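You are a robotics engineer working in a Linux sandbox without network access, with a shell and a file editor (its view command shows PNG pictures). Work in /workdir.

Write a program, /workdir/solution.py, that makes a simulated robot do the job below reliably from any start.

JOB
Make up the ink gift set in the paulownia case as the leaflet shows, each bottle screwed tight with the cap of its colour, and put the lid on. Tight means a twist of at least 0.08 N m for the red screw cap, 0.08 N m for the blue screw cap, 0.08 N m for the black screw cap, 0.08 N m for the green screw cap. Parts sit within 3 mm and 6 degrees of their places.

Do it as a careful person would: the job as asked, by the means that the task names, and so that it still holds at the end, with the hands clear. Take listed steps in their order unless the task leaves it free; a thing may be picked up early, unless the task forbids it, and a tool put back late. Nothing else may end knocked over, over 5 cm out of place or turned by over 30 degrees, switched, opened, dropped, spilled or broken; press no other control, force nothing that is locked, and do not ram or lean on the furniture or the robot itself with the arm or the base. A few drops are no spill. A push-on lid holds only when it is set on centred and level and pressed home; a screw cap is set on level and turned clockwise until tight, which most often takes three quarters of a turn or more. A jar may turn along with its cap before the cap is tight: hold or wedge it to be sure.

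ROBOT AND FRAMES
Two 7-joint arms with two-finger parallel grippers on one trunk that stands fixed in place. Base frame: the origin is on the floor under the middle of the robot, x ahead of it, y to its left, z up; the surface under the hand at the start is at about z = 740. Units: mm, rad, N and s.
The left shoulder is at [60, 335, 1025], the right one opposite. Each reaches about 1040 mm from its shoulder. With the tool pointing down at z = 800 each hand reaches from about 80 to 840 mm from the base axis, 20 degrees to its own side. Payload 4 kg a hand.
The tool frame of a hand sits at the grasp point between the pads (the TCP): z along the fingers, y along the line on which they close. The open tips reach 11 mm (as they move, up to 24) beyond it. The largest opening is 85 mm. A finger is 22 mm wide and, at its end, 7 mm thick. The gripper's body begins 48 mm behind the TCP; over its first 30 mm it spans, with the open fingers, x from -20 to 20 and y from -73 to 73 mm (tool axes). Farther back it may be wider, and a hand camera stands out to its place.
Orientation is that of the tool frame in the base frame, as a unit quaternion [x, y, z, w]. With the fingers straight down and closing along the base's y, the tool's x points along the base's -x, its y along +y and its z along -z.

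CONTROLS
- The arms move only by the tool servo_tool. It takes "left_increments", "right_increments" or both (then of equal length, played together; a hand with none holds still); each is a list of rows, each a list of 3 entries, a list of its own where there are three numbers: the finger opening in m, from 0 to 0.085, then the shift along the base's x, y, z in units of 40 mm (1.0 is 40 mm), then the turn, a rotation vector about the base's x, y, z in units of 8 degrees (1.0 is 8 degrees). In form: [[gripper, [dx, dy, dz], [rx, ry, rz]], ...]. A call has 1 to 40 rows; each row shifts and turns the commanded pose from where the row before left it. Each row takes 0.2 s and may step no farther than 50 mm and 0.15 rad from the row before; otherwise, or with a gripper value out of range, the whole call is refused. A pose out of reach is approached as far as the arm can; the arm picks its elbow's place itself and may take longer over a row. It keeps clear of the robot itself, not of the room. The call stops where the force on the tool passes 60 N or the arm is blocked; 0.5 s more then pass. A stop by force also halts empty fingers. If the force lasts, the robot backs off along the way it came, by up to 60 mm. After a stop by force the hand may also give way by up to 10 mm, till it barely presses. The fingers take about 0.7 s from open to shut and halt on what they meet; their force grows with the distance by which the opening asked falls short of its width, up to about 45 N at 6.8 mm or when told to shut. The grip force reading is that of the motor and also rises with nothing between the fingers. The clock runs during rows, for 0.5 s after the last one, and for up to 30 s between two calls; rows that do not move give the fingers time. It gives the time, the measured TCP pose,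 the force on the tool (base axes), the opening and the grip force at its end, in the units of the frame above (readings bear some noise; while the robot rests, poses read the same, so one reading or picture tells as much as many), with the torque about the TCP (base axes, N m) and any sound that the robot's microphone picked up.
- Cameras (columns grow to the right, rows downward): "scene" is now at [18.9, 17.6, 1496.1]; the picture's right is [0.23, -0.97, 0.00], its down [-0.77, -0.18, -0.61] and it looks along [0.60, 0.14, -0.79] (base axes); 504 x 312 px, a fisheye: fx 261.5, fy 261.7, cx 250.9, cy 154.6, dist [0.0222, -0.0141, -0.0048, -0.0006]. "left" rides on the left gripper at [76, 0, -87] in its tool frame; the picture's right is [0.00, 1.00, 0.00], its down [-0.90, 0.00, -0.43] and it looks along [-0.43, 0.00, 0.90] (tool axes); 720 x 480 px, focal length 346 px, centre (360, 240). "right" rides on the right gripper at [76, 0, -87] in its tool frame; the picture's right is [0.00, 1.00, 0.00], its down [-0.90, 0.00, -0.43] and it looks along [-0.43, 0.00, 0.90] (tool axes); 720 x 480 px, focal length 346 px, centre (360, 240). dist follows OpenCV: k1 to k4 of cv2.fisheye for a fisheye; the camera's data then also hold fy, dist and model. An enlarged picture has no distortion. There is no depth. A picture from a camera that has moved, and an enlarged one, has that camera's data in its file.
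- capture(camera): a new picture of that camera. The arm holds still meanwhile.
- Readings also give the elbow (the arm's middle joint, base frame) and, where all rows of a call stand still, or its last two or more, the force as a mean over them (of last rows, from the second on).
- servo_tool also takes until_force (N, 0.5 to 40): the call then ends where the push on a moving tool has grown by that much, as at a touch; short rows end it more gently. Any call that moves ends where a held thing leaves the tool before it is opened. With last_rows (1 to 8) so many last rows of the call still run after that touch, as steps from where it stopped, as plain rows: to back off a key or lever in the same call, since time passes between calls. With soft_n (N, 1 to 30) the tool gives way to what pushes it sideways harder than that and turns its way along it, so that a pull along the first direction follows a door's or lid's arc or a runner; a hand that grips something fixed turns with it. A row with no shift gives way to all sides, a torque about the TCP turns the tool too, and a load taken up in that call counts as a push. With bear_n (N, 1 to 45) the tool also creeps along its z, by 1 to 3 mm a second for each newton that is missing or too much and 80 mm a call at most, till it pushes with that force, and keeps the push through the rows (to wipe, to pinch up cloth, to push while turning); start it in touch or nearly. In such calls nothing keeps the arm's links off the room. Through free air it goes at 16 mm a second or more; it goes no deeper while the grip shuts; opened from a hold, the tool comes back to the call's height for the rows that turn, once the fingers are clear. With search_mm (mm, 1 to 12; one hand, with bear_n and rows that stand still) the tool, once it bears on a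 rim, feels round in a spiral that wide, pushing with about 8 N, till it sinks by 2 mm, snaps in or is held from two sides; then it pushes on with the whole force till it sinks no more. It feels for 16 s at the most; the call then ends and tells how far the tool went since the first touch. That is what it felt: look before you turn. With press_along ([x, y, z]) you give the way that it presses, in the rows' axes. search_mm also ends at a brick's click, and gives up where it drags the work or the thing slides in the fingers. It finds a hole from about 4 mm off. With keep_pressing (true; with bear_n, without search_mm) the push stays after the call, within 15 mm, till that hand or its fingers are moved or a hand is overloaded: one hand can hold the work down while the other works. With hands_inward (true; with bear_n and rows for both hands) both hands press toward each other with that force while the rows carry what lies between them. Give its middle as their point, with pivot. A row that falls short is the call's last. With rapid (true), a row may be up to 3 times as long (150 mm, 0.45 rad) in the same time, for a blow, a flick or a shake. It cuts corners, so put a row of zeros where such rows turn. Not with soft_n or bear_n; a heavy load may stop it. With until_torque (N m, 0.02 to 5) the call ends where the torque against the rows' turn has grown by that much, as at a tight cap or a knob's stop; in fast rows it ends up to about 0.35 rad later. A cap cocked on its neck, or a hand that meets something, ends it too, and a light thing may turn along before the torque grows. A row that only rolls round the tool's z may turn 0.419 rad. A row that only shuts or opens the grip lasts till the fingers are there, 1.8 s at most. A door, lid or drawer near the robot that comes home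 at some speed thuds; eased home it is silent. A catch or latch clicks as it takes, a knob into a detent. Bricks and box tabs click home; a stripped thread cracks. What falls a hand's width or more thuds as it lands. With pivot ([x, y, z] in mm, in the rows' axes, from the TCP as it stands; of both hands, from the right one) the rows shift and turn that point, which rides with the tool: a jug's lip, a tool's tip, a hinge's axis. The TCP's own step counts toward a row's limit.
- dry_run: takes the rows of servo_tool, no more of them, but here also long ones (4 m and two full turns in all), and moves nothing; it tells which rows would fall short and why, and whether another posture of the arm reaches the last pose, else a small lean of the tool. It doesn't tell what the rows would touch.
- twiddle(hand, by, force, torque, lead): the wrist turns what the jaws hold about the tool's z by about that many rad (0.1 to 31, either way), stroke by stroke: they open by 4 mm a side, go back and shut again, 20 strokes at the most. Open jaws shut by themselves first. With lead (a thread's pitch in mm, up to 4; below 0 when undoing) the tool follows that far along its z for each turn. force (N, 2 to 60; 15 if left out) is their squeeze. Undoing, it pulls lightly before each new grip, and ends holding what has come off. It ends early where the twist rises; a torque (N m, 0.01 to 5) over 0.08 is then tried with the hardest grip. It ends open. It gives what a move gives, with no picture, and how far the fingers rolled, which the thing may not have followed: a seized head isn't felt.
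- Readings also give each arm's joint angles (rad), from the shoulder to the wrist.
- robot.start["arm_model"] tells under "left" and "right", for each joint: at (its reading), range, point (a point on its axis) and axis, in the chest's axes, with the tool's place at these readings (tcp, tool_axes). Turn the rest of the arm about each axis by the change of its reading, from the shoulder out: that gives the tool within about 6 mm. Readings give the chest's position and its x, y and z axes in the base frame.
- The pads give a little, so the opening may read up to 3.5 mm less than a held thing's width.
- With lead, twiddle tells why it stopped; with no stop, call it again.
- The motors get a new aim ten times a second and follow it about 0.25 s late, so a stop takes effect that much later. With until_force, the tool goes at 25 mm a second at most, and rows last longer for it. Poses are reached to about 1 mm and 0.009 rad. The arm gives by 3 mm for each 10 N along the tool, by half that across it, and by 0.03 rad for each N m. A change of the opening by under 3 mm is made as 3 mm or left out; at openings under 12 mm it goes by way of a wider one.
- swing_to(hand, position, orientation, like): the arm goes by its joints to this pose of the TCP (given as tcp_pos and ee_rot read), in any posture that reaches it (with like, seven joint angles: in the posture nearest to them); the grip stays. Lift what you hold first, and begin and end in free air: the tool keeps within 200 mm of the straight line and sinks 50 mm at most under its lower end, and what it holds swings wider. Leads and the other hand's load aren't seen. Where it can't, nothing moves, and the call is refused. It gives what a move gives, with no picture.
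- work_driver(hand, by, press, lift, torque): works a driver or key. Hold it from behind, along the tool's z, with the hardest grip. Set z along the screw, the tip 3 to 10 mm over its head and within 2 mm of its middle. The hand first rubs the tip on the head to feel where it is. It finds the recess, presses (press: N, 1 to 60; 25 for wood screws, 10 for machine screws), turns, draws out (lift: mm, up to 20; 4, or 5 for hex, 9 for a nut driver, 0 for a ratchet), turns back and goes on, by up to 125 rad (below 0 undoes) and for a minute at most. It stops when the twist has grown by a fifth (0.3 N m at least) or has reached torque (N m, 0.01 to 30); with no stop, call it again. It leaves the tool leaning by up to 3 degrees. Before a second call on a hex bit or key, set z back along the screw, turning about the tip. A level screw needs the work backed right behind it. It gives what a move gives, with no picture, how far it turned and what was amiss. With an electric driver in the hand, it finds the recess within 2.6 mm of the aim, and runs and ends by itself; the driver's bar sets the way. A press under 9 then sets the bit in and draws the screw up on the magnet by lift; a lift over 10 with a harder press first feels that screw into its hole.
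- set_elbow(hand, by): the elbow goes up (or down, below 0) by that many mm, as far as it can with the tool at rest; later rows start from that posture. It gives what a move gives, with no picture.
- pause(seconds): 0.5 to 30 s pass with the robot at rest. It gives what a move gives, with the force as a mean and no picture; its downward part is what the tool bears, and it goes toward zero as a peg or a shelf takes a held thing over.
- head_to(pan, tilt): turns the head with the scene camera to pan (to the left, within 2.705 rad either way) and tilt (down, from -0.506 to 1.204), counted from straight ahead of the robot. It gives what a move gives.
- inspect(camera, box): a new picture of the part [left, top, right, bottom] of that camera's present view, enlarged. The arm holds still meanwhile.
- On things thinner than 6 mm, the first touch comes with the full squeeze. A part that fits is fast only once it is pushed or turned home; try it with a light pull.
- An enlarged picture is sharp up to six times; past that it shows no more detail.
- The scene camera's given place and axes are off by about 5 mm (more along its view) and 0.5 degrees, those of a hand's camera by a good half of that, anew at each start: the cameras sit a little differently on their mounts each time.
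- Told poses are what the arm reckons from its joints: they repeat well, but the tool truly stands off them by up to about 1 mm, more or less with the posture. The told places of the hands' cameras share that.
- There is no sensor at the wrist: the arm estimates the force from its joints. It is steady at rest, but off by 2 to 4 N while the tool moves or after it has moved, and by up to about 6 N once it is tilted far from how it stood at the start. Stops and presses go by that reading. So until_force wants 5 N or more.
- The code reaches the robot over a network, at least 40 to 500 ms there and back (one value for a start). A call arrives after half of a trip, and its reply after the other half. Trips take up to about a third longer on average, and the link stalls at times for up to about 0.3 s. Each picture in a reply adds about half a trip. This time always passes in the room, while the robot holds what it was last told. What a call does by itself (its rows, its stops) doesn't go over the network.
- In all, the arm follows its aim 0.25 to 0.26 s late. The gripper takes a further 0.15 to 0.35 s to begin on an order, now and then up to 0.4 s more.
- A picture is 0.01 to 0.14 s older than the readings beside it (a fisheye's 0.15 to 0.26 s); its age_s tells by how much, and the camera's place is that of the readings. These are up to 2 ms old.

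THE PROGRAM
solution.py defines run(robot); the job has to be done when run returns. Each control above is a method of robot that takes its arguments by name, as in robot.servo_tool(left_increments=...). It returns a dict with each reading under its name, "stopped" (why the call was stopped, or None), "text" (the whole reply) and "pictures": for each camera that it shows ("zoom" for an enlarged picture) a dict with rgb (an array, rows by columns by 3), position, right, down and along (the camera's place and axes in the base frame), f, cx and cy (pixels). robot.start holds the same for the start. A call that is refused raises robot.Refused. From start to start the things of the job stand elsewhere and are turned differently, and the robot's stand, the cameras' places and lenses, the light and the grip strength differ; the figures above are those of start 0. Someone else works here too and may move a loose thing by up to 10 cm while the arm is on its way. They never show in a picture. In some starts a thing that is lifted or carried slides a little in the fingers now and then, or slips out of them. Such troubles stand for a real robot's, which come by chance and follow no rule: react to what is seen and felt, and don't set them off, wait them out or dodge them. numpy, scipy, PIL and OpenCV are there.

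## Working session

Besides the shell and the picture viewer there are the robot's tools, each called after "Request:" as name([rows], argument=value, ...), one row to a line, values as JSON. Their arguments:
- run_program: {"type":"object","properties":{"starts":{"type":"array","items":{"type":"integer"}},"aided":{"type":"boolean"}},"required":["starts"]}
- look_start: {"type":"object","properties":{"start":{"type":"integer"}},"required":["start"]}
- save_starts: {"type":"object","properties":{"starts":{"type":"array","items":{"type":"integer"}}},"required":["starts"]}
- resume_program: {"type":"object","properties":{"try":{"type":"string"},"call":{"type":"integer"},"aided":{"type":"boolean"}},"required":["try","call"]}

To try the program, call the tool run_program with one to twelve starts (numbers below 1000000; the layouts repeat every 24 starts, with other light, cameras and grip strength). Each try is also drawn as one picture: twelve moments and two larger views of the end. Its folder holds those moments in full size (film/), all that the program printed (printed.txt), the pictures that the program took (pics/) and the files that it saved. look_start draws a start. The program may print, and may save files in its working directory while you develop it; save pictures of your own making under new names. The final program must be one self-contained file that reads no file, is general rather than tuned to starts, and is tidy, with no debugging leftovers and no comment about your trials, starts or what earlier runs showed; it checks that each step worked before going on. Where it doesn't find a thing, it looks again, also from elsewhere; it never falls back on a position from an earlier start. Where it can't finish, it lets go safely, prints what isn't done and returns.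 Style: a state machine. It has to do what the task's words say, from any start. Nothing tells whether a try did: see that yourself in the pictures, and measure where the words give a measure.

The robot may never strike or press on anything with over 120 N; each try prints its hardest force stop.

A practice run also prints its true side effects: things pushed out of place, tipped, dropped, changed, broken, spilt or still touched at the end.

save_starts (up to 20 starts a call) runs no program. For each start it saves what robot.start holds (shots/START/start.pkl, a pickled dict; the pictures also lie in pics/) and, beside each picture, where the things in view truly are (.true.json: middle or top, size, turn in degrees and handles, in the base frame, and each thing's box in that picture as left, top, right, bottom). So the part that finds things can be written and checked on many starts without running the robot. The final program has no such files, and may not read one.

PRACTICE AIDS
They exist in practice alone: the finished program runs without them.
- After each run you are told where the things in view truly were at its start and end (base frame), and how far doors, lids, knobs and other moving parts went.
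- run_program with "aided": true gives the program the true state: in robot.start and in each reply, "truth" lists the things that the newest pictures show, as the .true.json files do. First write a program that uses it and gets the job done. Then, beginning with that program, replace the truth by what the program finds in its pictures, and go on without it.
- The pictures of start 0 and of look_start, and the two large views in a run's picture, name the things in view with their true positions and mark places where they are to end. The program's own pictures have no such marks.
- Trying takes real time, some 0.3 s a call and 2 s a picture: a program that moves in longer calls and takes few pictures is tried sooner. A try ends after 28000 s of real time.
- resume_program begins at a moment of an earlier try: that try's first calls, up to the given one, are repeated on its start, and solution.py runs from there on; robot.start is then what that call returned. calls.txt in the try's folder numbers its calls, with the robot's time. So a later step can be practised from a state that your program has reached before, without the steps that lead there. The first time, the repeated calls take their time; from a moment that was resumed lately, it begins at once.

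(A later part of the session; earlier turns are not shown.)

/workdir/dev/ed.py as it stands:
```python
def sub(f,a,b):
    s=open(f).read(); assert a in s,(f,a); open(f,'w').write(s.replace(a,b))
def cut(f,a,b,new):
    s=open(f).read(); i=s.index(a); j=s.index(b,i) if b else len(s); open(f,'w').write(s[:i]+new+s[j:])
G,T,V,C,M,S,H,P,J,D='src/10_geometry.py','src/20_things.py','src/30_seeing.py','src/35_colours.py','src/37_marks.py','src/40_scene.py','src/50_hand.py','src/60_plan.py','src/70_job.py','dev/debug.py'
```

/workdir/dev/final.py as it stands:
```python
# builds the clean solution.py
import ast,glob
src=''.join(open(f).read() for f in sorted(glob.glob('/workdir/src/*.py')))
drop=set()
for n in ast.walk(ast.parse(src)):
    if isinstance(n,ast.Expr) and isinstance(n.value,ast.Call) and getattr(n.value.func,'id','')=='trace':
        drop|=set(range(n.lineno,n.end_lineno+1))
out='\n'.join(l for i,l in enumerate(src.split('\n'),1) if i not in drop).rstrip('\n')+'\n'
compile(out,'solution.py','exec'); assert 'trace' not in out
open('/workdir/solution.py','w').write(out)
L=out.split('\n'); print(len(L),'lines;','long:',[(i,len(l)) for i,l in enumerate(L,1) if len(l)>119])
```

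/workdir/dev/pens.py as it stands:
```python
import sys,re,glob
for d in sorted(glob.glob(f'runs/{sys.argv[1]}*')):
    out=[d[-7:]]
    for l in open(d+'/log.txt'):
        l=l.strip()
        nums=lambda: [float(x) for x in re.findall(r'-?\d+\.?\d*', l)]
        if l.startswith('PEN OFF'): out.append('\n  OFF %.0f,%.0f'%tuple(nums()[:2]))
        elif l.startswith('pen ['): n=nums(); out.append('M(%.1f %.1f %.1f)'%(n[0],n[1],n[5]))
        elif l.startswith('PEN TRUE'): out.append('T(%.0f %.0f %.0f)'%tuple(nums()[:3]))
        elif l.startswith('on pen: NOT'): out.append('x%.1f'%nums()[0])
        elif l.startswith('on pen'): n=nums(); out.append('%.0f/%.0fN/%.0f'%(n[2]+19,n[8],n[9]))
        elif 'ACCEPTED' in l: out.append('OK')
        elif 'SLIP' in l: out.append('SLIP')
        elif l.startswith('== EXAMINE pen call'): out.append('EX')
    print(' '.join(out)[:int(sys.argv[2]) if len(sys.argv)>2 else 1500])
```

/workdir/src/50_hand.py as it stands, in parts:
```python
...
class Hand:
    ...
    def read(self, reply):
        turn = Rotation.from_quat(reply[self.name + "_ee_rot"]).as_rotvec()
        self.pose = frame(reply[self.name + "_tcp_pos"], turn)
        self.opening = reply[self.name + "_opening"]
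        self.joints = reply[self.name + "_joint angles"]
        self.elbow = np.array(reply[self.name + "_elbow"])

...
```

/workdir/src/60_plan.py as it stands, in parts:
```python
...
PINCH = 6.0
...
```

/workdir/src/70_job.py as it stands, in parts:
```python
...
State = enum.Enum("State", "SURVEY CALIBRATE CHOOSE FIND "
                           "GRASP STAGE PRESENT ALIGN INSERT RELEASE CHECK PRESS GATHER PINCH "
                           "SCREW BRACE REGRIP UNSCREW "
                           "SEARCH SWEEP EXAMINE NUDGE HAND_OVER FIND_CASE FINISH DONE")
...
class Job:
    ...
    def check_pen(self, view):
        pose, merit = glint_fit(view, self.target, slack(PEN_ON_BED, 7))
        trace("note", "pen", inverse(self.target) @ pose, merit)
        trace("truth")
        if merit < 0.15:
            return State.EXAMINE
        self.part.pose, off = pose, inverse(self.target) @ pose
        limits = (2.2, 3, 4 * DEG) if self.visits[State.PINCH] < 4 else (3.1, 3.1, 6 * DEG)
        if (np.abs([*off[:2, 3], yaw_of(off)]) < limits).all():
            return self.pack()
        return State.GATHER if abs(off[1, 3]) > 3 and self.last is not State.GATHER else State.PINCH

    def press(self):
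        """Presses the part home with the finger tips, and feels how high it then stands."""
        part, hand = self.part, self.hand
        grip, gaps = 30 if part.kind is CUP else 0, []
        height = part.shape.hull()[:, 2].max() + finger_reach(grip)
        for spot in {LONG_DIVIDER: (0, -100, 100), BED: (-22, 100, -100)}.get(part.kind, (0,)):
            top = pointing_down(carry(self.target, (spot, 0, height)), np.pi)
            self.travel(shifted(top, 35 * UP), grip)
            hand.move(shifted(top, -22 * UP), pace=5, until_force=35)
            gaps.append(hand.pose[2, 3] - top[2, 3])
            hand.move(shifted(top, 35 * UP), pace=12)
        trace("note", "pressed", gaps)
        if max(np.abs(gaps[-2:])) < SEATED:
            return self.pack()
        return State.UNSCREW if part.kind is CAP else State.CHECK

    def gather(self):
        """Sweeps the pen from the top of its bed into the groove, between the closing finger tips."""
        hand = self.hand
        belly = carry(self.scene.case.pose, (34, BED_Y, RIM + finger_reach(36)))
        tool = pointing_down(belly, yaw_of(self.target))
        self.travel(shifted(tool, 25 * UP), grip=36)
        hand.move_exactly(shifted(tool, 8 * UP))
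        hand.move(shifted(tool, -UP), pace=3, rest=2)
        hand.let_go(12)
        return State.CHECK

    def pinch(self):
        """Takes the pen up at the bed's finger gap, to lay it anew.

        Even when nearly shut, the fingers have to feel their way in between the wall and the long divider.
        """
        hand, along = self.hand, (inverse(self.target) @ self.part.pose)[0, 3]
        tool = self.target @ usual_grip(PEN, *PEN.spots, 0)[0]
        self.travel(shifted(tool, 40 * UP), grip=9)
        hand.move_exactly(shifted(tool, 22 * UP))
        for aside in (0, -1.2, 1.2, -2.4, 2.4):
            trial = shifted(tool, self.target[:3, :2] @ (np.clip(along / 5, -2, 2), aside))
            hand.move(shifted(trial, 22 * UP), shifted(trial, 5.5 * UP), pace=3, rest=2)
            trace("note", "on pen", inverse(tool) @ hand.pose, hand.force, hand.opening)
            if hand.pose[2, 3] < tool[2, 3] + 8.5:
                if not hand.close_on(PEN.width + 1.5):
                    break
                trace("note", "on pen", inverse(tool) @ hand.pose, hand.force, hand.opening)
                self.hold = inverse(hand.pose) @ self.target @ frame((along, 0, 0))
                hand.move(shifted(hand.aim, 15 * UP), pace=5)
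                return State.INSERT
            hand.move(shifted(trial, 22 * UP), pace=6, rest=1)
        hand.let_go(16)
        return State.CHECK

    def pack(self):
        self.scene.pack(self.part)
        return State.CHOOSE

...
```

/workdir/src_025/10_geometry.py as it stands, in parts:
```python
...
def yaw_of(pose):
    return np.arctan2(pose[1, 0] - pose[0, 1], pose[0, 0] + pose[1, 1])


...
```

Request:
run_program(starts=[24,27,28,29,30,32], aided=true)

```text
start 24: the program ran to its end; ended at 829 s after 517 calls; force stops 0; side effects: none; picture: runs/030_start24/film.png
truly, at the start (base frame, mm): long divider middle [711.0, 288.0, 763.0], turned -97.0 degrees; short divider middle [677.0, 383.0, 763.0], turned -7.0 degrees; short divider middle [670.0, 323.0, 763.0], turned -7.0 degrees; short divider middle [664.0, 264.0, 763.0], turned -7.0 degrees; short divider middle [657.0, 204.0, 763.0], turned -7.0 degrees; square red ink bottle middle [543.0, 312.0, 765.0], turned -92.0 degrees; square blue ink bottle middle [396.0, -108.0, 765.0], turned 178.0 degrees; square black ink bottle middle [660.0, 82.0, 765.0], turned 67.0 degrees; square green ink bottle middle [418.0, 340.0, 765.0], turned -108.0 degrees; porcelain rinse cup middle [408.0, -222.0, 764.0], turned 169.0 degrees; flocked pen bed middle [558.0, -406.0, 752.0], turned -138.0 degrees; gift glass pen middle [701.0, -34.0, 757.0], turned -127.0 degrees; paulownia case lid middle [835.0, -385.0, 766.0], turned 68.0 degrees; red screw cap middle [369.0, -385.0, 748.0], turned -126.0 degrees; blue screw cap middle [439.0, 87.0, 748.0], turned -161.0 degrees; black screw cap middle [678.0, -159.0, 748.0], turned 72.0 degrees
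truly, at the end (base frame, mm): long divider middle [574.0, -50.0, 760.0], turned -88.0 degrees; short divider middle [547.0, 22.0, 760.0], turned 2.0 degrees; short divider middle [549.0, -27.0, 760.0], turned 2.0 degrees; square red ink bottle middle [543.0, 312.0, 765.0], turned -92.0 degrees; square blue ink bottle middle [396.0, -108.0, 765.0], turned 178.0 degrees; square black ink bottle middle [660.0, 82.0, 765.0], turned 67.0 degrees; square green ink bottle middle [418.0, 340.0, 765.0], turned -108.0 degrees; porcelain rinse cup middle [408.0, -222.0, 764.0], turned 169.0 degrees; flocked pen bed middle [594.0, -49.0, 757.0], turned -88.0 degrees; gift glass pen middle [594.0, -48.0, 767.0], turned -180.0 degrees; paulownia case lid middle [835.0, -385.0, 766.0], turned 68.0 degrees; red screw cap middle [369.0, -385.0, 748.0], turned -126.0 degrees; blue screw cap middle [439.0, 87.0, 748.0], turned -161.0 degrees; black screw cap middle [678.0, -159.0, 748.0], turned 72.0 degrees; green screw cap middle [726.0, -198.0, 748.0], turned -172.0 degrees
Not done: short divider 3, short divider 4, red bottle, blue bottle, black bottle, green bottle, red cap, blue cap, black cap, green cap, cup, lid

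start 27: the program ran to its end; ended at 1063 s after 589 calls; force stops 0; side effects: none; picture: runs/030_start27/film.png
truly, at the start (base frame, mm): long divider middle [801.0, 239.0, 763.0], turned -96.0 degrees; short divider middle [766.0, 333.0, 763.0], turned -6.0 degrees; short divider middle [754.0, 214.0, 763.0], turned -6.0 degrees; short divider middle [748.0, 154.0, 763.0], turned -6.0 degrees; square red ink bottle middle [403.0, 37.0, 765.0], turned 176.0 degrees; square blue ink bottle middle [555.0, 184.0, 765.0], turned 93.0 degrees; square black ink bottle middle [467.0, 437.0, 765.0], turned 165.0 degrees; square green ink bottle middle [663.0, 166.0, 765.0], turned 16.0 degrees; porcelain rinse cup middle [607.0, -339.0, 764.0], turned -6.0 degrees; flocked pen bed middle [546.0, -518.0, 752.0], turned 156.0 degrees; gift glass pen middle [723.0, 10.0, 757.0], turned -95.0 degrees; paulownia case lid middle [762.0, -345.0, 766.0], turned 95.0 degrees; red screw cap middle [461.0, 11.0, 748.0], turned -52.0 degrees; blue screw cap middle [482.0, -115.0, 748.0], turned -21.0 degrees; black screw cap middle [479.0, -284.0, 748.0], turned -118.0 degrees; green screw cap middle [557.0, -415.0, 748.0], turned 86.0 degrees
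truly, at the end (base frame, mm): long divider middle [566.0, -32.0, 760.0], turned -102.0 degrees; short divider middle [557.0, 45.0, 760.0], turned -12.0 degrees; short divider middle [547.0, -4.0, 760.0], turned -12.0 degrees; short divider middle [754.0, 214.0, 763.0], turned -6.0 degrees; short divider middle [748.0, 154.0, 763.0], turned -6.0 degrees; square red ink bottle middle [403.0, 37.0, 765.0], turned 176.0 degrees; square blue ink bottle middle [555.0, 184.0, 765.0], turned 93.0 degrees; square black ink bottle middle [467.0, 437.0, 765.0], turned 165.0 degrees; square green ink bottle middle [663.0, 166.0, 765.0], turned 16.0 degrees; porcelain rinse cup middle [607.0, -339.0, 764.0], turned -6.0 degrees; flocked pen bed middle [585.0, -35.0, 757.0], turned -101.0 degrees; gift glass pen middle [594.0, -51.0, 773.0], turned 167.0 degrees; paulownia case lid middle [762.0, -345.0, 766.0], turned 95.0 degrees; red screw cap middle [461.0, 11.0, 748.0], turned -52.0 degrees; blue screw cap middle [479.0, -114.0, 748.0], turned -21.0 degrees; black screw cap middle [479.0, -284.0, 748.0], turned -118.0 degrees
The pen slipped out of the fingers during PINCH.
Giving up: CHECK keeps failing.
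Not done: short divider 3, short divider 4, pen, red bottle, blue bottle, black bottle, green bottle, red cap, blue cap, black cap, green cap, cup, lid

start 28: the program ran to its end; ended at 886 s after 419 calls; force stops 0; side effects: none; picture: runs/030_start28/film.png
truly, at the start (base frame, mm): long divider middle [737.0, 286.0, 763.0], turned -77.0 degrees; short divider middle [674.0, 364.0, 763.0], turned 13.0 degrees; short divider middle [687.0, 305.0, 763.0], turned 13.0 degrees; short divider middle [700.0, 247.0, 763.0], turned 13.0 degrees; short divider middle [714.0, 188.0, 763.0], turned 13.0 degrees; square red ink bottle middle [413.0, -111.0, 765.0], turned 156.0 degrees; square blue ink bottle middle [301.0, 266.0, 765.0], turned 81.0 degrees; square black ink bottle middle [497.0, 355.0, 765.0], turned 74.0 degrees; square green ink bottle middle [539.0, 505.0, 765.0], turned 30.0 degrees; porcelain rinse cup middle [535.0, -367.0, 764.0], turned 108.0 degrees; flocked pen bed middle [634.0, -455.0, 752.0], turned -3.0 degrees; gift glass pen middle [642.0, -36.0, 757.0], turned -86.0 degrees; paulownia case lid middle [728.0, -346.0, 766.0], turned -2.0 degrees; red screw cap middle [497.0, -286.0, 748.0], turned -9.0 degrees; blue screw cap middle [723.0, -17.0, 748.0], turned 25.0 degrees; black screw cap middle [434.0, -494.0, 748.0], turned 148.0 degrees
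truly, at the end (base frame, mm): long divider middle [561.0, -50.0, 760.0], turned -91.0 degrees; short divider middle [538.0, 24.0, 760.0], turned -1.0 degrees; short divider middle [537.0, -25.0, 760.0], turned -1.0 degrees; square red ink bottle middle [413.0, -111.0, 765.0], turned 156.0 degrees; square blue ink bottle middle [301.0, 266.0, 765.0], turned 81.0 degrees; square black ink bottle middle [497.0, 355.0, 765.0], turned 74.0 degrees; square green ink bottle middle [539.0, 505.0, 765.0], turned 30.0 degrees; porcelain rinse cup middle [535.0, -367.0, 764.0], turned 108.0 degrees; flocked pen bed middle [582.0, -51.0, 757.0], turned -91.0 degrees; gift glass pen middle [595.0, -64.0, 773.0], turned 179.0 degrees; paulownia case lid middle [728.0, -346.0, 766.0], turned -2.0 degrees; red screw cap middle [497.0, -286.0, 748.0], turned -9.0 degrees; blue screw cap middle [723.0, -17.0, 748.0], turned 25.0 degrees; black screw cap middle [434.0, -494.0, 748.0], turned 148.0 degrees; green screw cap middle [381.0, -216.0, 748.0], turned -62.0 degrees
The pen isn't seen where it was expected.
Not done: short divider 3, short divider 4, pen, red bottle, blue bottle, black bottle, green bottle, red cap, blue cap, black cap, green cap, cup, lid

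start 29: the program ran to its end; ended at 714 s after 445 calls; force stops 0; side effects: none; picture: runs/030_start29/film.png
truly, at the start (base frame, mm): long divider middle [714.0, 395.0, 763.0], turned -95.0 degrees; short divider middle [678.0, 489.0, 763.0], turned -5.0 degrees; short divider middle [672.0, 429.0, 763.0], turned -5.0 degrees; short divider middle [667.0, 369.0, 763.0], turned -5.0 degrees; short divider middle [662.0, 309.0, 763.0], turned -5.0 degrees; square red ink bottle middle [439.0, 92.0, 765.0], turned 157.0 degrees; square blue ink bottle middle [759.0, 73.0, 765.0], turned -60.0 degrees; square black ink bottle middle [564.0, 325.0, 765.0], turned -66.0 degrees; square green ink bottle middle [526.0, 411.0, 765.0], turned -169.0 degrees; porcelain rinse cup middle [304.0, 18.0, 764.0], turned -47.0 degrees; flocked pen bed middle [442.0, -216.0, 752.0], turned -151.0 degrees; gift glass pen middle [682.0, 69.0, 757.0], turned -88.0 degrees; paulownia case lid middle [778.0, -240.0, 766.0], turned -15.0 degrees; red screw cap middle [440.0, -371.0, 748.0], turned 154.0 degrees; blue screw cap middle [690.0, -66.0, 748.0], turned -81.0 degrees; black screw cap middle [559.0, -83.0, 748.0], turned 85.0 degrees
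truly, at the end (base frame, mm): long divider middle [511.0, 111.0, 760.0], turned -104.0 degrees; short divider middle [505.0, 189.0, 760.0], turned -14.0 degrees; short divider middle [493.0, 141.0, 760.0], turned -14.0 degrees; short divider middle [667.0, 368.0, 763.0], turned -5.0 degrees; short divider middle [661.0, 308.0, 763.0], turned -5.0 degrees; square red ink bottle middle [425.0, 95.0, 765.0], turned 166.0 degrees; square blue ink bottle middle [759.0, 73.0, 765.0], turned -60.0 degrees; square black ink bottle middle [564.0, 325.0, 765.0], turned -66.0 degrees; square green ink bottle middle [526.0, 411.0, 765.0], turned -169.0 degrees; porcelain rinse cup middle [304.0, 18.0, 764.0], turned -47.0 degrees; flocked pen bed middle [530.0, 106.0, 757.0], turned -105.0 degrees; gift glass pen middle [536.0, 129.0, 769.0], turned -17.0 degrees; paulownia case lid middle [778.0, -240.0, 766.0], turned -15.0 degrees; red screw cap middle [440.0, -371.0, 748.0], turned 154.0 degrees; black screw cap middle [559.0, -83.0, 748.0], turned 85.0 degrees; green screw cap middle [437.0, -37.0, 748.0], turned -144.0 degrees
Giving up: CHECK keeps failing.
Not done: short divider 3, short divider 4, pen, red bottle, blue bottle, black bottle, green bottle, red cap, blue cap, black cap, green cap, cup, lid

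start 30: the program ran to its end; ended at 1032 s after 598 calls; force stops 0; side effects: none; picture: runs/030_start30/film.png
truly, at the start (base frame, mm): long divider middle [760.0, 425.0, 763.0], turned -89.0 degrees; short divider middle [715.0, 515.0, 763.0], turned 1.0 degrees; short divider middle [716.0, 455.0, 763.0], turned 1.0 degrees; short divider middle [717.0, 395.0, 763.0], turned 1.0 degrees; short divider middle [717.0, 335.0, 763.0], turned 1.0 degrees; square red ink bottle middle [415.0, 398.0, 765.0], turned 134.0 degrees; square blue ink bottle middle [599.0, 307.0, 765.0], turned -180.0 degrees; square black ink bottle middle [408.0, 305.0, 765.0], turned -163.0 degrees; square green ink bottle middle [523.0, 320.0, 765.0], turned 48.0 degrees; porcelain rinse cup middle [677.0, -75.0, 764.0], turned -179.0 degrees; flocked pen bed middle [598.0, -233.0, 752.0], turned 115.0 degrees; gift glass pen middle [672.0, 40.0, 757.0], turned -102.0 degrees; paulownia case lid middle [793.0, -306.0, 766.0], turned -117.0 degrees; red screw cap middle [487.0, -80.0, 748.0], turned -2.0 degrees; blue screw cap middle [741.0, -44.0, 748.0], turned 77.0 degrees; black screw cap middle [381.0, 25.0, 748.0], turned 64.0 degrees
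truly, at the end (base frame, mm): long divider middle [565.0, 98.0, 760.0], turned -94.0 degrees; short divider middle [546.0, 173.0, 760.0], turned -4.0 degrees; short divider middle [542.0, 124.0, 760.0], turned -4.0 degrees; short divider middle [717.0, 395.0, 763.0], turned 1.0 degrees; short divider middle [718.0, 335.0, 763.0], turned 1.0 degrees; square red ink bottle middle [415.0, 398.0, 765.0], turned 134.0 degrees; square blue ink bottle middle [599.0, 307.0, 765.0], turned -180.0 degrees; square black ink bottle middle [408.0, 305.0, 765.0], turned -163.0 degrees; square green ink bottle middle [523.0, 320.0, 765.0], turned 48.0 degrees; porcelain rinse cup middle [677.0, -75.0, 764.0], turned -179.0 degrees; flocked pen bed middle [586.0, 96.0, 757.0], turned -94.0 degrees; gift glass pen middle [600.0, 104.0, 773.0], turned 176.0 degrees; paulownia case lid middle [793.0, -306.0, 766.0], turned -117.0 degrees; red screw cap middle [487.0, -80.0, 748.0], turned -2.0 degrees; blue screw cap middle [741.0, -44.0, 748.0], turned 77.0 degrees; black screw cap middle [381.0, 25.0, 748.0], turned 64.0 degrees
The pen isn't seen where it was expected.
Not done: short divider 3, short divider 4, pen, red bottle, blue bottle, black bottle, green bottle, red cap, blue cap, black cap, green cap, cup, lid

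start 32: the program ran to its end; ended at 1111 s after 588 calls; force stops 0; side effects: none; picture: runs/030_start32/film.png
truly, at the start (base frame, mm): long divider middle [713.0, 358.0, 763.0], turned -90.0 degrees; short divider middle [669.0, 448.0, 763.0], turned 0.0 degrees; short divider middle [669.0, 388.0, 763.0], turned 0.0 degrees; short divider middle [669.0, 328.0, 763.0], turned 0.0 degrees; short divider middle [669.0, 268.0, 763.0], turned 0.0 degrees; square red ink bottle middle [513.0, 409.0, 765.0], turned -21.0 degrees; square blue ink bottle middle [647.0, 159.0, 765.0], turned 122.0 degrees; square black ink bottle middle [534.0, 239.0, 765.0], turned -59.0 degrees; square green ink bottle middle [514.0, 489.0, 765.0], turned 163.0 degrees; porcelain rinse cup middle [391.0, -98.0, 764.0], turned -63.0 degrees; flocked pen bed middle [562.0, -297.0, 752.0], turned 2.0 degrees; gift glass pen middle [645.0, 13.0, 757.0], turned -80.0 degrees; paulownia case lid middle [842.0, -313.0, 766.0], turned 146.0 degrees; red screw cap middle [475.0, -199.0, 748.0], turned 108.0 degrees; blue screw cap middle [705.0, -76.0, 748.0], turned -115.0 degrees; black screw cap middle [777.0, -54.0, 748.0], turned -53.0 degrees
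truly, at the end (base frame, mm): long divider middle [535.0, 4.0, 760.0], turned -95.0 degrees; short divider middle [668.0, 325.0, 763.0], turned 0.0 degrees; short divider middle [668.0, 265.0, 763.0], turned 0.0 degrees; square red ink bottle middle [513.0, 409.0, 765.0], turned -21.0 degrees; square blue ink bottle middle [647.0, 159.0, 765.0], turned 122.0 degrees; square black ink bottle middle [534.0, 239.0, 765.0], turned -59.0 degrees; square green ink bottle middle [514.0, 489.0, 765.0], turned 163.0 degrees; porcelain rinse cup middle [391.0, -98.0, 764.0], turned -63.0 degrees; flocked pen bed middle [555.0, 2.0, 757.0], turned -94.0 degrees; gift glass pen middle [569.0, 6.0, 773.0], turned 171.0 degrees; paulownia case lid middle [842.0, -313.0, 766.0], turned 146.0 degrees; red screw cap middle [475.0, -199.0, 748.0], turned 108.0 degrees; green screw cap middle [647.0, -150.0, 748.0], turned -122.0 degrees
The short divider 2 slipped out of the fingers during PRESENT.
The short divider 2 slipped out of the fingers during PRESENT.
The pen slipped out of the fingers during GRASP.
The pen isn't seen where it was expected.
Not done: short divider 3, short divider 4, pen, red bottle, blue bottle, black bottle, green bottle, red cap, blue cap, black cap, green cap, cup, lid
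```

```bash
cd /workdir && python3 dev/pens.py 030 1100
```

```text
start24 M(0.0 0.0 -0.6) OK T(-0 0 0) 13/-0N/9 13/-0N/6 
  OFF -7,-10 M(-8.6 -13.4 -0.6) T(-8 -11 6) M(-6.6 -9.4 -0.6) T(-7 -9 6) 2/18N/10 2/17N/10 3/14N/9 9/5N/9 7/8N/9 M(-10.0 0.2 1.8) T(-8 0 2) 9/8N/9 13/0N/9 13/-1N/8 M(3.0 -0.6 -1.2) T(2 -1 0) 9/6N/10 12/2N/10 13/0N/6 M(-1.5 -0.5 -1.2) OK T(-1 -1 0) 9/5N/10 12/1N/10 13/0N/7 
  OFF 9,0 M(7.5 -0.1 -1.2) T(7 0 0) 13/-0N/8 13/-1N/6 M(-1.5 0.0 -1.2) OK T(-2 0 0) 13/-0N/9 13/1N/7 
  OFF -6,0 M(-9.0 -2.1 0.6) T(-6 -1 2) 13/-0N/9 13/-1N/8 M(3.0 -0.1 -1.2) T(3 -1 0) 14/-1N/9 14/-1N/6 M(-1.0 0.0 -1.2) OK T(-1 1 0) 14/-1N/8 14/-1N/7 
  OFF -11,0 M(-14.0 -1.1 0.6) T(-11 -1 2) 11/2N/9 12/1N/9 M(3.5 1.0 -0.6) T(3 0 0) 9/5N/10 12/0N/10 13/-1N/6 M(-1.5 -0.5 -1.2) T(-1 0 0)
start27 M(-0.0 -0.5 -0.6) OK T(-1 -1 0) 13/-1N/8 13/-1N/7 
  OFF 6,0 M(6.0 -1.1 -1.2) T(5 -1 0) 13/-1N/8 14/-1N/6 M(-1.0 -0.5 -0.6) OK T(-2 -1 0) 12/1N/10 13/1N/7 
  OFF -12,8 M(-14.9 5.7 -0.6) T(-15 8 6) M(-13.9 5.6 -0.6) T(-15 9 6) 1/13N/10 1/15N/10 1/13N/10 1/15N/10 7/7N/9 M(-16.5 0.7 -0.6) T(-16 2 2) 11/5N/10 11/4N/10 SLIP EX M(-15.5 -0.5 0.0) T(-16 2 2) 12/2N/10 12/2N/10 M(1.0 0.5 -1.2) OK T(-1 0 0) 13/-0N/9 14/-2N/6 
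  OFF 11,10 M(10.0 -1.3 -1.8) T(8 -1 1) 13/1N/9 13/-0N/6 M(-1.5 -1.0 -1.2) OK T(-2 0 0) 14/-2N/8 14/-3N/7 
  OFF 6,10 M(7.2 7.9 -1.2) T(6 11 6) M(7.7 7.8 -1.2) T(6 11 6) 3/12N/9 8/8N/8 9/6N/8 9/7N/8 9/5N/8 M(17.1 10.0 -3.5) T(8 12 6) M(17.1 9.0 -3.5) T(10 12 6) 9/7N/9 9/6N/8 9/8N/9 9/6N/9 9/7N/8 M(17.2 10.5 -3.5) T(11 12 6) M(21.6 9.2 -3.5) T(12 11 6) 8/6N/9 9/6N/9 8/8N/9 9/7N/9 9/6N/9 M(21.1 9.7 -3.5) T(13 12 6) M(18.3 4.4 -3.5) T(14 10 6) 4/12N/11 4/11N/11 3/12N/11 4/12N/11 4/12N/12 M(16.6 8.5 -3.5) T(14 10 6) M(24.7 3.0 -3.5) T(14 11 6) 3/10N/11 3/13N/10 3/12N/10 3/11N/10 3/12N/10
start28 M(0.0 1.0 -1.2) OK T(-0 1 0) 14/-0N/8 13/0N/6 
  OFF 4,-10 M(1.2 -12.5 -1.2) T(3 -11 6) M(3.6 1.3 -3.5) T(4 1 0) 11/4N/9 12/4N/6 M(-0.5 0.0 -0.6) OK T(-1 0 0) 11/3N/9 12/3N/6 
  OFF 13,8 M(14.6 4.8 -0.6) T(12 9 6) M(1.6 7.0 -1.2) T(12 9 6) 3/15N/10 8/10N/8 8/8N/9 8/8N/8 8/9N/8 M(17.9 -5.7 -7.0) T(13 13 6) EX EX M(13.3 -9.8 -1.2) T(13 13 6) EX
start29 M(-0.5 0.0 -1.8) OK T(-1 1 0) 11/6N/9 12/6N/6 
  OFF -13,10 M(-15.8 7.8 -1.2) T(-16 11 6) M(-16.3 7.8 -1.2) T(-15 13 6) 6/14N/8 4/16N/8 5/15N/8 2/19N/8 3/17N/8 M(-9.4 8.2 -4.1) T(-16 10 6) M(-16.5 5.0 0.0) T(-17 9 6) 1/17N/11 0/17N/11 1/18N/10 2/18N/10 0/23N/10 M(-19.1 4.1 1.2) T(-17 9 6) M(-19.6 4.1 1.2) T(-16 10 6) 1/18N/10 0/19N/10 1/19N/9 1/19N/9 0/23N/9 M(-38.5 0.6 0.6) T(-16 14 6) 1/17N/10 2/20N/10 2/20N/10 1/19N/8 0/24N/8 M(-35.6 5.1 0.6) T(-19 12 5) M(-34.6 5.2 0.6) T(-18 14 5) 1/18N/11 8/11N/10 6/13N/10 5/16N/10 10/7N/11 M(-23.5 -1.0 0.0) T(-22 6 2) 9/12N/9 9/10N/10 7/14N/9 10/10N/10 7/14N/11
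start30 M(0.0 1.0 -1.2) OK T(1 1 0) 14/1N/8 14/1N/6 
  OFF -7,8 M(-9.0 0.6 -3.5) T(-6 2 2) 14/1N/9 14/1N/8 M(2.5 -0.1 -1.8) T(4 0 0) 13/1N/9 13/1N/6 M(1.5 -0.0 -1.2) OK T(2 -1 0) 13/3N/9 13/3N/6 
  OFF -10,-10 M(-13.6 -12.4 -0.6) T(-10 -10 6) M(-12.8 -9.1 -1.8) T(-10 -7 6) 2/21N/10 2/19N/10 2/18N/10 3/19N/10 10/8N/9 M(-11.5 -0.5 2.3) T(-10 -1 2) 12/5N/8 12/6N/8 M(2.0 0.5 -0.6) OK T(1 0 0) 13/2N/8 13/2N/6 
  OFF -8,10 M(-9.8 6.8 -1.8) T(-10 9 6) M(-10.3 6.8 -1.8) T(-9 10 6) 3/15N/11 3/16N/10 3/15N/10 3/15N/10 3/15N/10 M(-8.8 6.8 -1.8) T(-9 11 6) M(-8.3 6.8 -1.8) T(-8 11 6) 3/16N/11 3/15N/11 3/16N/11 3/16N/11 4/14N/11 M(-8.4 6.7 -1.2) T(-8 11 6) M(-7.4 2.7 -1.8) T(-7 11 6) 4/13N/11 4/15N/11 4/16N/11 4/13N/11 4/17N/11 M(-44.9 14.5 -0.6) T(-7 15 6) EX EX EX
start32 SLIP SLIP M(0.0 1.5 -0.6) OK T(-1 0 0) 13/3N/8 13/2N/7 
  OFF 8,-10 M(8.8 -12.2 -1.2) T(8 -10 6) M(9.7 -9.3 -1.8) T(9 -7 6) 2/18N/9 2/17N/9 4/12N/8 4/15N/8 4/13N/9 M(7.5 0.0 0.0) T(6 0 0) 11/5N/10 12/3N/7 M(0.0 0.0 -1.2) OK T(-1 1 0) 11/5N/9 12/4N/7 
  OFF -6,0 M(-8.5 -0.9 -0.6) T(-7 0 2) 11/4N/9 12/4N/8 M(2.5 0.5 -1.2) T(2 1 0) 12/4N/9 12/3N/6 M(0.5 -0.0 -1.2) OK T(-1 1 0) 11/5N/9 12/4N/7 
  OFF -5,8 M(-4.4 5.5 -0.6) T(-6 10 6) M(-5.5 2.1 -0.6) T(-6 10 6) 2/14N/11 2/15N/10 2/15N/11 3/12N/12 2/16N/10 M(14.8 -11.3 -1.2) T(-5 14 6) EX SLIP EX M(7.2 9.0 -4.1) T(-5 14 6) M(-44.7 14.9 -1.2) T(-4 14 6) EX EX
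```

```bash
cd /workdir && python3 - <<'E'
exec(open('dev/ed.py').read())
cut(J,'    def gather(self):','    def pinch(self):','')
cut(J,'        if (np.abs([*off[:2, 3], yaw_of(off)]) < limits).all():','    def press(self):','''        return self.pack() if (np.abs([*off[:2, 3], yaw_of(off)]) < limits).all() else State.PINCH

''')
sub(J,'PRESS GATHER PINCH "','PRESS PINCH "')
E
cat dev/flow.py; python3 dev/flow.py 024 | grep -E "start|bottle|cap|cup|lid" | cut -c1-170 | head -90
```

```text
# flow.py RUNPREFIX: the states of each part that had a mishap
import sys,re,glob,os
for r in sorted(glob.glob(f'/workdir/runs/{sys.argv[1]}*')):
    print('####',os.path.basename(r)); P={}; part=''; wide=''
    for l in open(r+'/log.txt'):
        m=re.match(r'== (\w+) (.*) ?call (\d+)',l)
        if m:
            part=m[2].strip()
            if m[1] not in('CHOOSE','RELEASE','ALIGN'): P.setdefault(part,[]).append(m[1][:5].lower()+('@'+m[3] if m[1] in('EXAMINE',) else ''))
        elif 'WIDE' in l: wide=l.strip()
        else:
            m=re.search('SLIP|INTERRUPTED|NOT TAKEN|Traceback|SKIPPED|REFUSED|blocked|crack',l)
            if m: P.setdefault(part,[]).append(m[0].upper())
    for p,s in P.items():
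        t=' '.join(s).replace('find grasp present SLIP ','').replace('screw check brace check regri screw check regri screw check regri screw check','SCREWED')
        if re.search('exami|searc|SKIP|INTERR|TRACE|REFUS|find_',t):
            ok=re.fullmatch(r'(find grasp stage SLIP )?exami@\d+ grasp (hand_ )?(stage (find|exami@\d+) grasp )?prese inser (check( press)?|SCREWED)',t.replace('find grasp prese SLIP ',''))
            if ok: print('  ',p,'ok',ok[2] or '',end=';')
            else: print('\n  *',p+':',t.replace('find grasp prese SLIP ',''))
    print(wide)
#### 024_start36
   red bottle ok ;   red cap ok hand_ ;
  * black cap: exami@962 check brace check regri screw check regri screw check regri screw check regri screw check
  * cup: exami@1119 grasp TRACEBACK
#### 024_start37
   short divider 2 ok ;   pen bed ok ;   pen ok ;   green bottle ok ;   red cap ok hand_ ;   black cap ok ;   cup ok ;
  * lid: exami@1066 check exami@1094 grasp prese inser check press
#### 024_start38
#### 024_start39
   long divider ok hand_ ;   short divider 1 ok ;   short divider 3 ok hand_ ;   short divider 4 ok ;   pen bed ok ;   pen ok ;   red cap ok hand_ ;   black cap ok ;   li
#### 024_start40
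   pen bed ok ;   pen ok ;   blue bottle ok ;   black bottle ok hand_ ;   green bottle ok ;   red cap ok ;   black cap ok ;   cup ok ;   lid ok ;
#### 024_start41
  * red bottle: find grasp prese find_ prese inser check
   blue bottle ok ;
  * green bottle: find grasp searc find grasp prese inser check
   red cap ok ;
  * black cap: exami@1148 grasp exami@1174 grasp prese inser SCREWED
   cup ok ;   lid ok ;
#### 024_start42
   green bottle ok ;
  * red cap: exami@680 grasp prese inser SCREWED press
  * black cap: find grasp prese inser prese inser stage find grasp prese inser prese inser stage find grasp prese inser prese inser stage find grasp prese inser prese ins
   cup ok hand_ ;   lid ok ;
#### 024_start43
   blue bottle ok ;   black bottle ok hand_ ;   red cap ok hand_ ;   black cap ok hand_ ;   cup ok hand_ ;
  * lid: exami@1429 grasp searc find grasp exami@1463 grasp searc SKIPPED
#### 024_start44
  * red bottle: find grasp stage find grasp exami@1075 grasp prese inser check
  * blue bottle: exami@1164 grasp NOT TAKEN exami@1189 grasp NOT TAKEN exami@1214 grasp NOT TAKEN exami@1239 grasp NOT TAKEN exami@1264 SKIPPED
   black cap ok ;   cup ok ;   lid ok ;
#### 024_start45
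  * red cap: exami@555 grasp exami@574 grasp prese inser SCREWED
   black cap ok ;   cup ok hand_ ;
#### 024_start46
   green bottle ok ;   black cap ok hand_ ;   cup ok ;   lid ok ;WIDE [71.9, 348.9, 1444.9] [378.0, -567.9, 1163.0]
#### 024_start47
  * red bottle: exami@625 grasp prese find_ prese inser check
  * black bottle: find grasp searc find grasp prese inser check
   green bottle ok ;
  * black cap: exami@1014 grasp prese inser prese inser stage find grasp prese inser prese inser stage find grasp prese inser prese inser stage find grasp prese inser pre
   cup ok hand_ ;   lid ok ;
```

```bash
cd /workdir && grep -h "seated" runs/027_*/log.txt | grep -i divider | grep -o "tilt.*" | awk '{print $1,$2}' | sort | uniq -c; python3 dev/flow.py 027 | grep -E "start|divider|cap" | cut -c1-150 | sed -n '36,60p'
```

```text
   short divider 1 ok ;   short divider 2 ok hand_ ;
  * red cap: find grasp prese inser screw check press unscr stage find grasp prese inser screw check brace check regri screw SKIPPED
```

```bash
cd /workdir && grep -h "seated" runs/027_start24/log.txt | head -3 | cut -c1-250; for d in runs/027_*; do awk -v d=$d '/^==/{s=$3" "$4" "$5} /seated/ && s~/divider/{l[s]=$0} END{for(k in l){n=split(l[k],a,"tilt"); printf "%s %s %s; ", substr(d,15), k, substr(a[2],1,5)}; print ""}' $d/log.txt; done; python3 dev/flow.py 024 | grep -E "^  \* (black cap|lid|cup)" | cut -c1-400; python3 dev/flow.py 027 | grep -E "^  \*.*divider|###" | cut -c1-250;  python3 dev/flow.py 026 | grep -E "^  \*|###" | cut -c1-250
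```

```text
   seated [0.27 0.22 -0.14 -0.13 0.03 0.01] 0.95 T:[2.25 1.51 0.79] yaw -0.2 tilt 0 d060
   seated [0.28 0.25 -0.14 -0.07 0.03 0.01] 0.95 T:[2.26 1.50 0.79] yaw -0.2 tilt 0 d062
   seated [-0.00 0.15 -0.01 -0.11 -0.01 0.30] 0.91 T:[3.15 1.60 0.83] yaw -0.2 tilt 0 d089
24 long divider call  0 d0; 24 short divider 1  0 d0; 24 short divider 2  0 d1; 
25 long divider call  0 d0; 25 short divider 1  0 d0; 25 short divider 2  0 d1; 
26 long divider call  0 d0; 26 short divider 1  0 d0; 26 short divider 2  0 d1; 
27 long divider call  0 d0; 27 short divider 1  0 d0; 27 short divider 2  0 d1; 
28 long divider call  0 d0; 28 short divider 1  0 d0; 28 short divider 2  0 d1; 
29 long divider call  0 d0; 29 short divider 1  0 d0; 29 short divider 2  0 d1; 
30 long divider call  0 d0; 30 short divider 1  0 d0; 30 short divider 2  0 d0; 
31 long divider call  0 d0; 31 short divider 2  0 d1; 
32 short divider 1  0 d0; 32 short divider 2  0 d1; 
33 long divider call  0 d0; 33 short divider 1  0 d1; 33 short divider 2  0 d1; 
  * black cap: exami@962 check brace check regri screw check regri screw check regri screw check regri screw check
  * cup: exami@1119 grasp TRACEBACK
  * lid: exami@1066 check exami@1094 grasp prese inser check press
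  * black cap: exami@1148 grasp exami@1174 grasp prese inser SCREWED
  * black cap: find grasp prese inser prese inser stage find grasp prese inser prese inser stage find grasp prese inser prese inser stage find grasp prese inser prese inser stage find grasp prese inser prese inser stage find grasp prese finis SKIPPED
  * lid: exami@1429 grasp searc find grasp exami@1463 grasp searc SKIPPED
  * black cap: exami@1014 grasp prese inser prese inser stage find grasp prese inser prese inser stage find grasp prese inser prese inser stage find grasp prese inser prese stage find grasp prese stage find grasp prese finis SKIPPED
#### 027_start24
  * short divider 2: exami@252 grasp nudge exami@281 grasp hand_ prese inser check
#### 027_start25
  * short divider 2: exami@201 grasp exami@224 grasp hand_ prese inser check
#### 027_start26
#### 027_start27
  * long divider: exami@65 grasp NOT TAKEN exami@93 grasp hand_ prese inser check
#### 027_start28
#### 027_start29
#### 027_start30
#### 027_start31
  * short divider 1: exami@170 grasp nudge exami@201 grasp NOT TAKEN searc find grasp nudge searc exami@249 grasp NOT TAKEN searc find grasp exami@290 grasp nudge searc SKIPPED
  * short divider 2: exami@319 grasp NOT TAKEN exami@345 grasp prese inser check
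#### 027_start32
  * long divider: find grasp SLIP exami@71 grasp prese SLIP exami@97 grasp nudge exami@122 grasp nudge exami@154 grasp nudge exami@179 grasp nudge exami@206 grasp nudge exami@231 SKIPPED
#### 027_start33
  * long divider: exami@69 grasp nudge exami@92 grasp nudge exami@118 grasp nudge exami@142 grasp hand_ prese inser check
#### 026_start36
  * pen: exami@226 check
#### 026_start37
  * pen bed: exami@155 grasp hand_ NOT TAKEN stage exami@205 grasp hand_ stage find grasp prese inser check
#### 026_start38
  * pen: exami@206 grasp NOT TAKEN exami@233 grasp nudge searc exami@261 grasp nudge searc exami@286 grasp nudge searc exami@311 grasp nudge searc exami@336 grasp nudge searc SKIPPED
#### 026_start39
  * pen: exami@219 grasp nudge exami@240 grasp stage exami@274 grasp prese inser check
#### 026_start40
  * pen bed: exami@161 grasp SLIP exami@189 grasp prese inser check
#### 026_start41
  * pen: exami@230 grasp nudge exami@257 grasp nudge exami@282 grasp nudge exami@307 grasp nudge exami@331 grasp nudge exami@351 grasp NOT TAKEN searc exami@385 grasp NOT TAKEN nudge exami@419 grasp NOT TAKEN searc exami@453 SKIPPED
#### 026_start42
  * long divider: exami@63 grasp nudge exami@88 grasp prese inser check
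  * pen: exami@239 grasp nudge exami@264 grasp nudge exami@286 grasp nudge exami@309 grasp nudge exami@332 grasp nudge exami@355 grasp nudge searc exami@377 searc exami@401 searc exami@426 SKIPPED
#### 026_start43
  * long divider: exami@63 grasp nudge exami@84 grasp prese inser check
  * pen: exami@218 check
#### 026_start44
  * pen: exami@229 grasp nudge exami@257 grasp stage exami@284 grasp prese inser check
#### 026_start45
  * pen bed: exami@146 check
  * pen: exami@188 grasp nudge exami@213 grasp nudge exami@235 grasp stage exami@265 grasp prese inser check
#### 026_start46
  * long divider: exami@65 grasp nudge exami@87 grasp NOT TAKEN searc find searc exami@133 grasp NOT TAKEN nudge exami@171 grasp nudge searc find searc exami@210 grasp nudge searc SKIPPED
  * pen: exami@310 grasp nudge exami@335 grasp nudge exami@360 grasp nudge exami@387 grasp nudge exami@414 grasp nudge exami@441 grasp nudge exami@468 grasp nudge exami@495 grasp nudge exami@524 SKIPPED
#### 026_start47
```

```bash
cd /workdir && python3 dev/final.py && cp solution.py final_031.py && rm -rf src_031 && cp -r src src_031 && wc solution.py && grep -c trace solution.py; awk 'length>119' solution.py | wc -l; head -12 solution.py; python3 -m pyflakes solution.py 2>&1 | head
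```

```text
2195 lines; long: []
  2194  12591 106302 solution.py
0
0
"""Makes up the ink gift set in its paulownia case.

The parts go in as the leaflet lists them: the long divider, the four short ones, the pen bed, the pen,
the bottles with their labels to the front, their caps, the cup and the lid. Each part is found by its
colour, measured by its edges, measured again in the fingers against the case, felt into its place
and checked there. What slips or is moved is looked for and taken anew. `Job` is the state machine.

Lengths are in mm, angles in rad; poses are 4 x 4 matrices, in the base frame unless said otherwise.
"""

import collections
import contextlib
python3.13: No module named pyflakes
```

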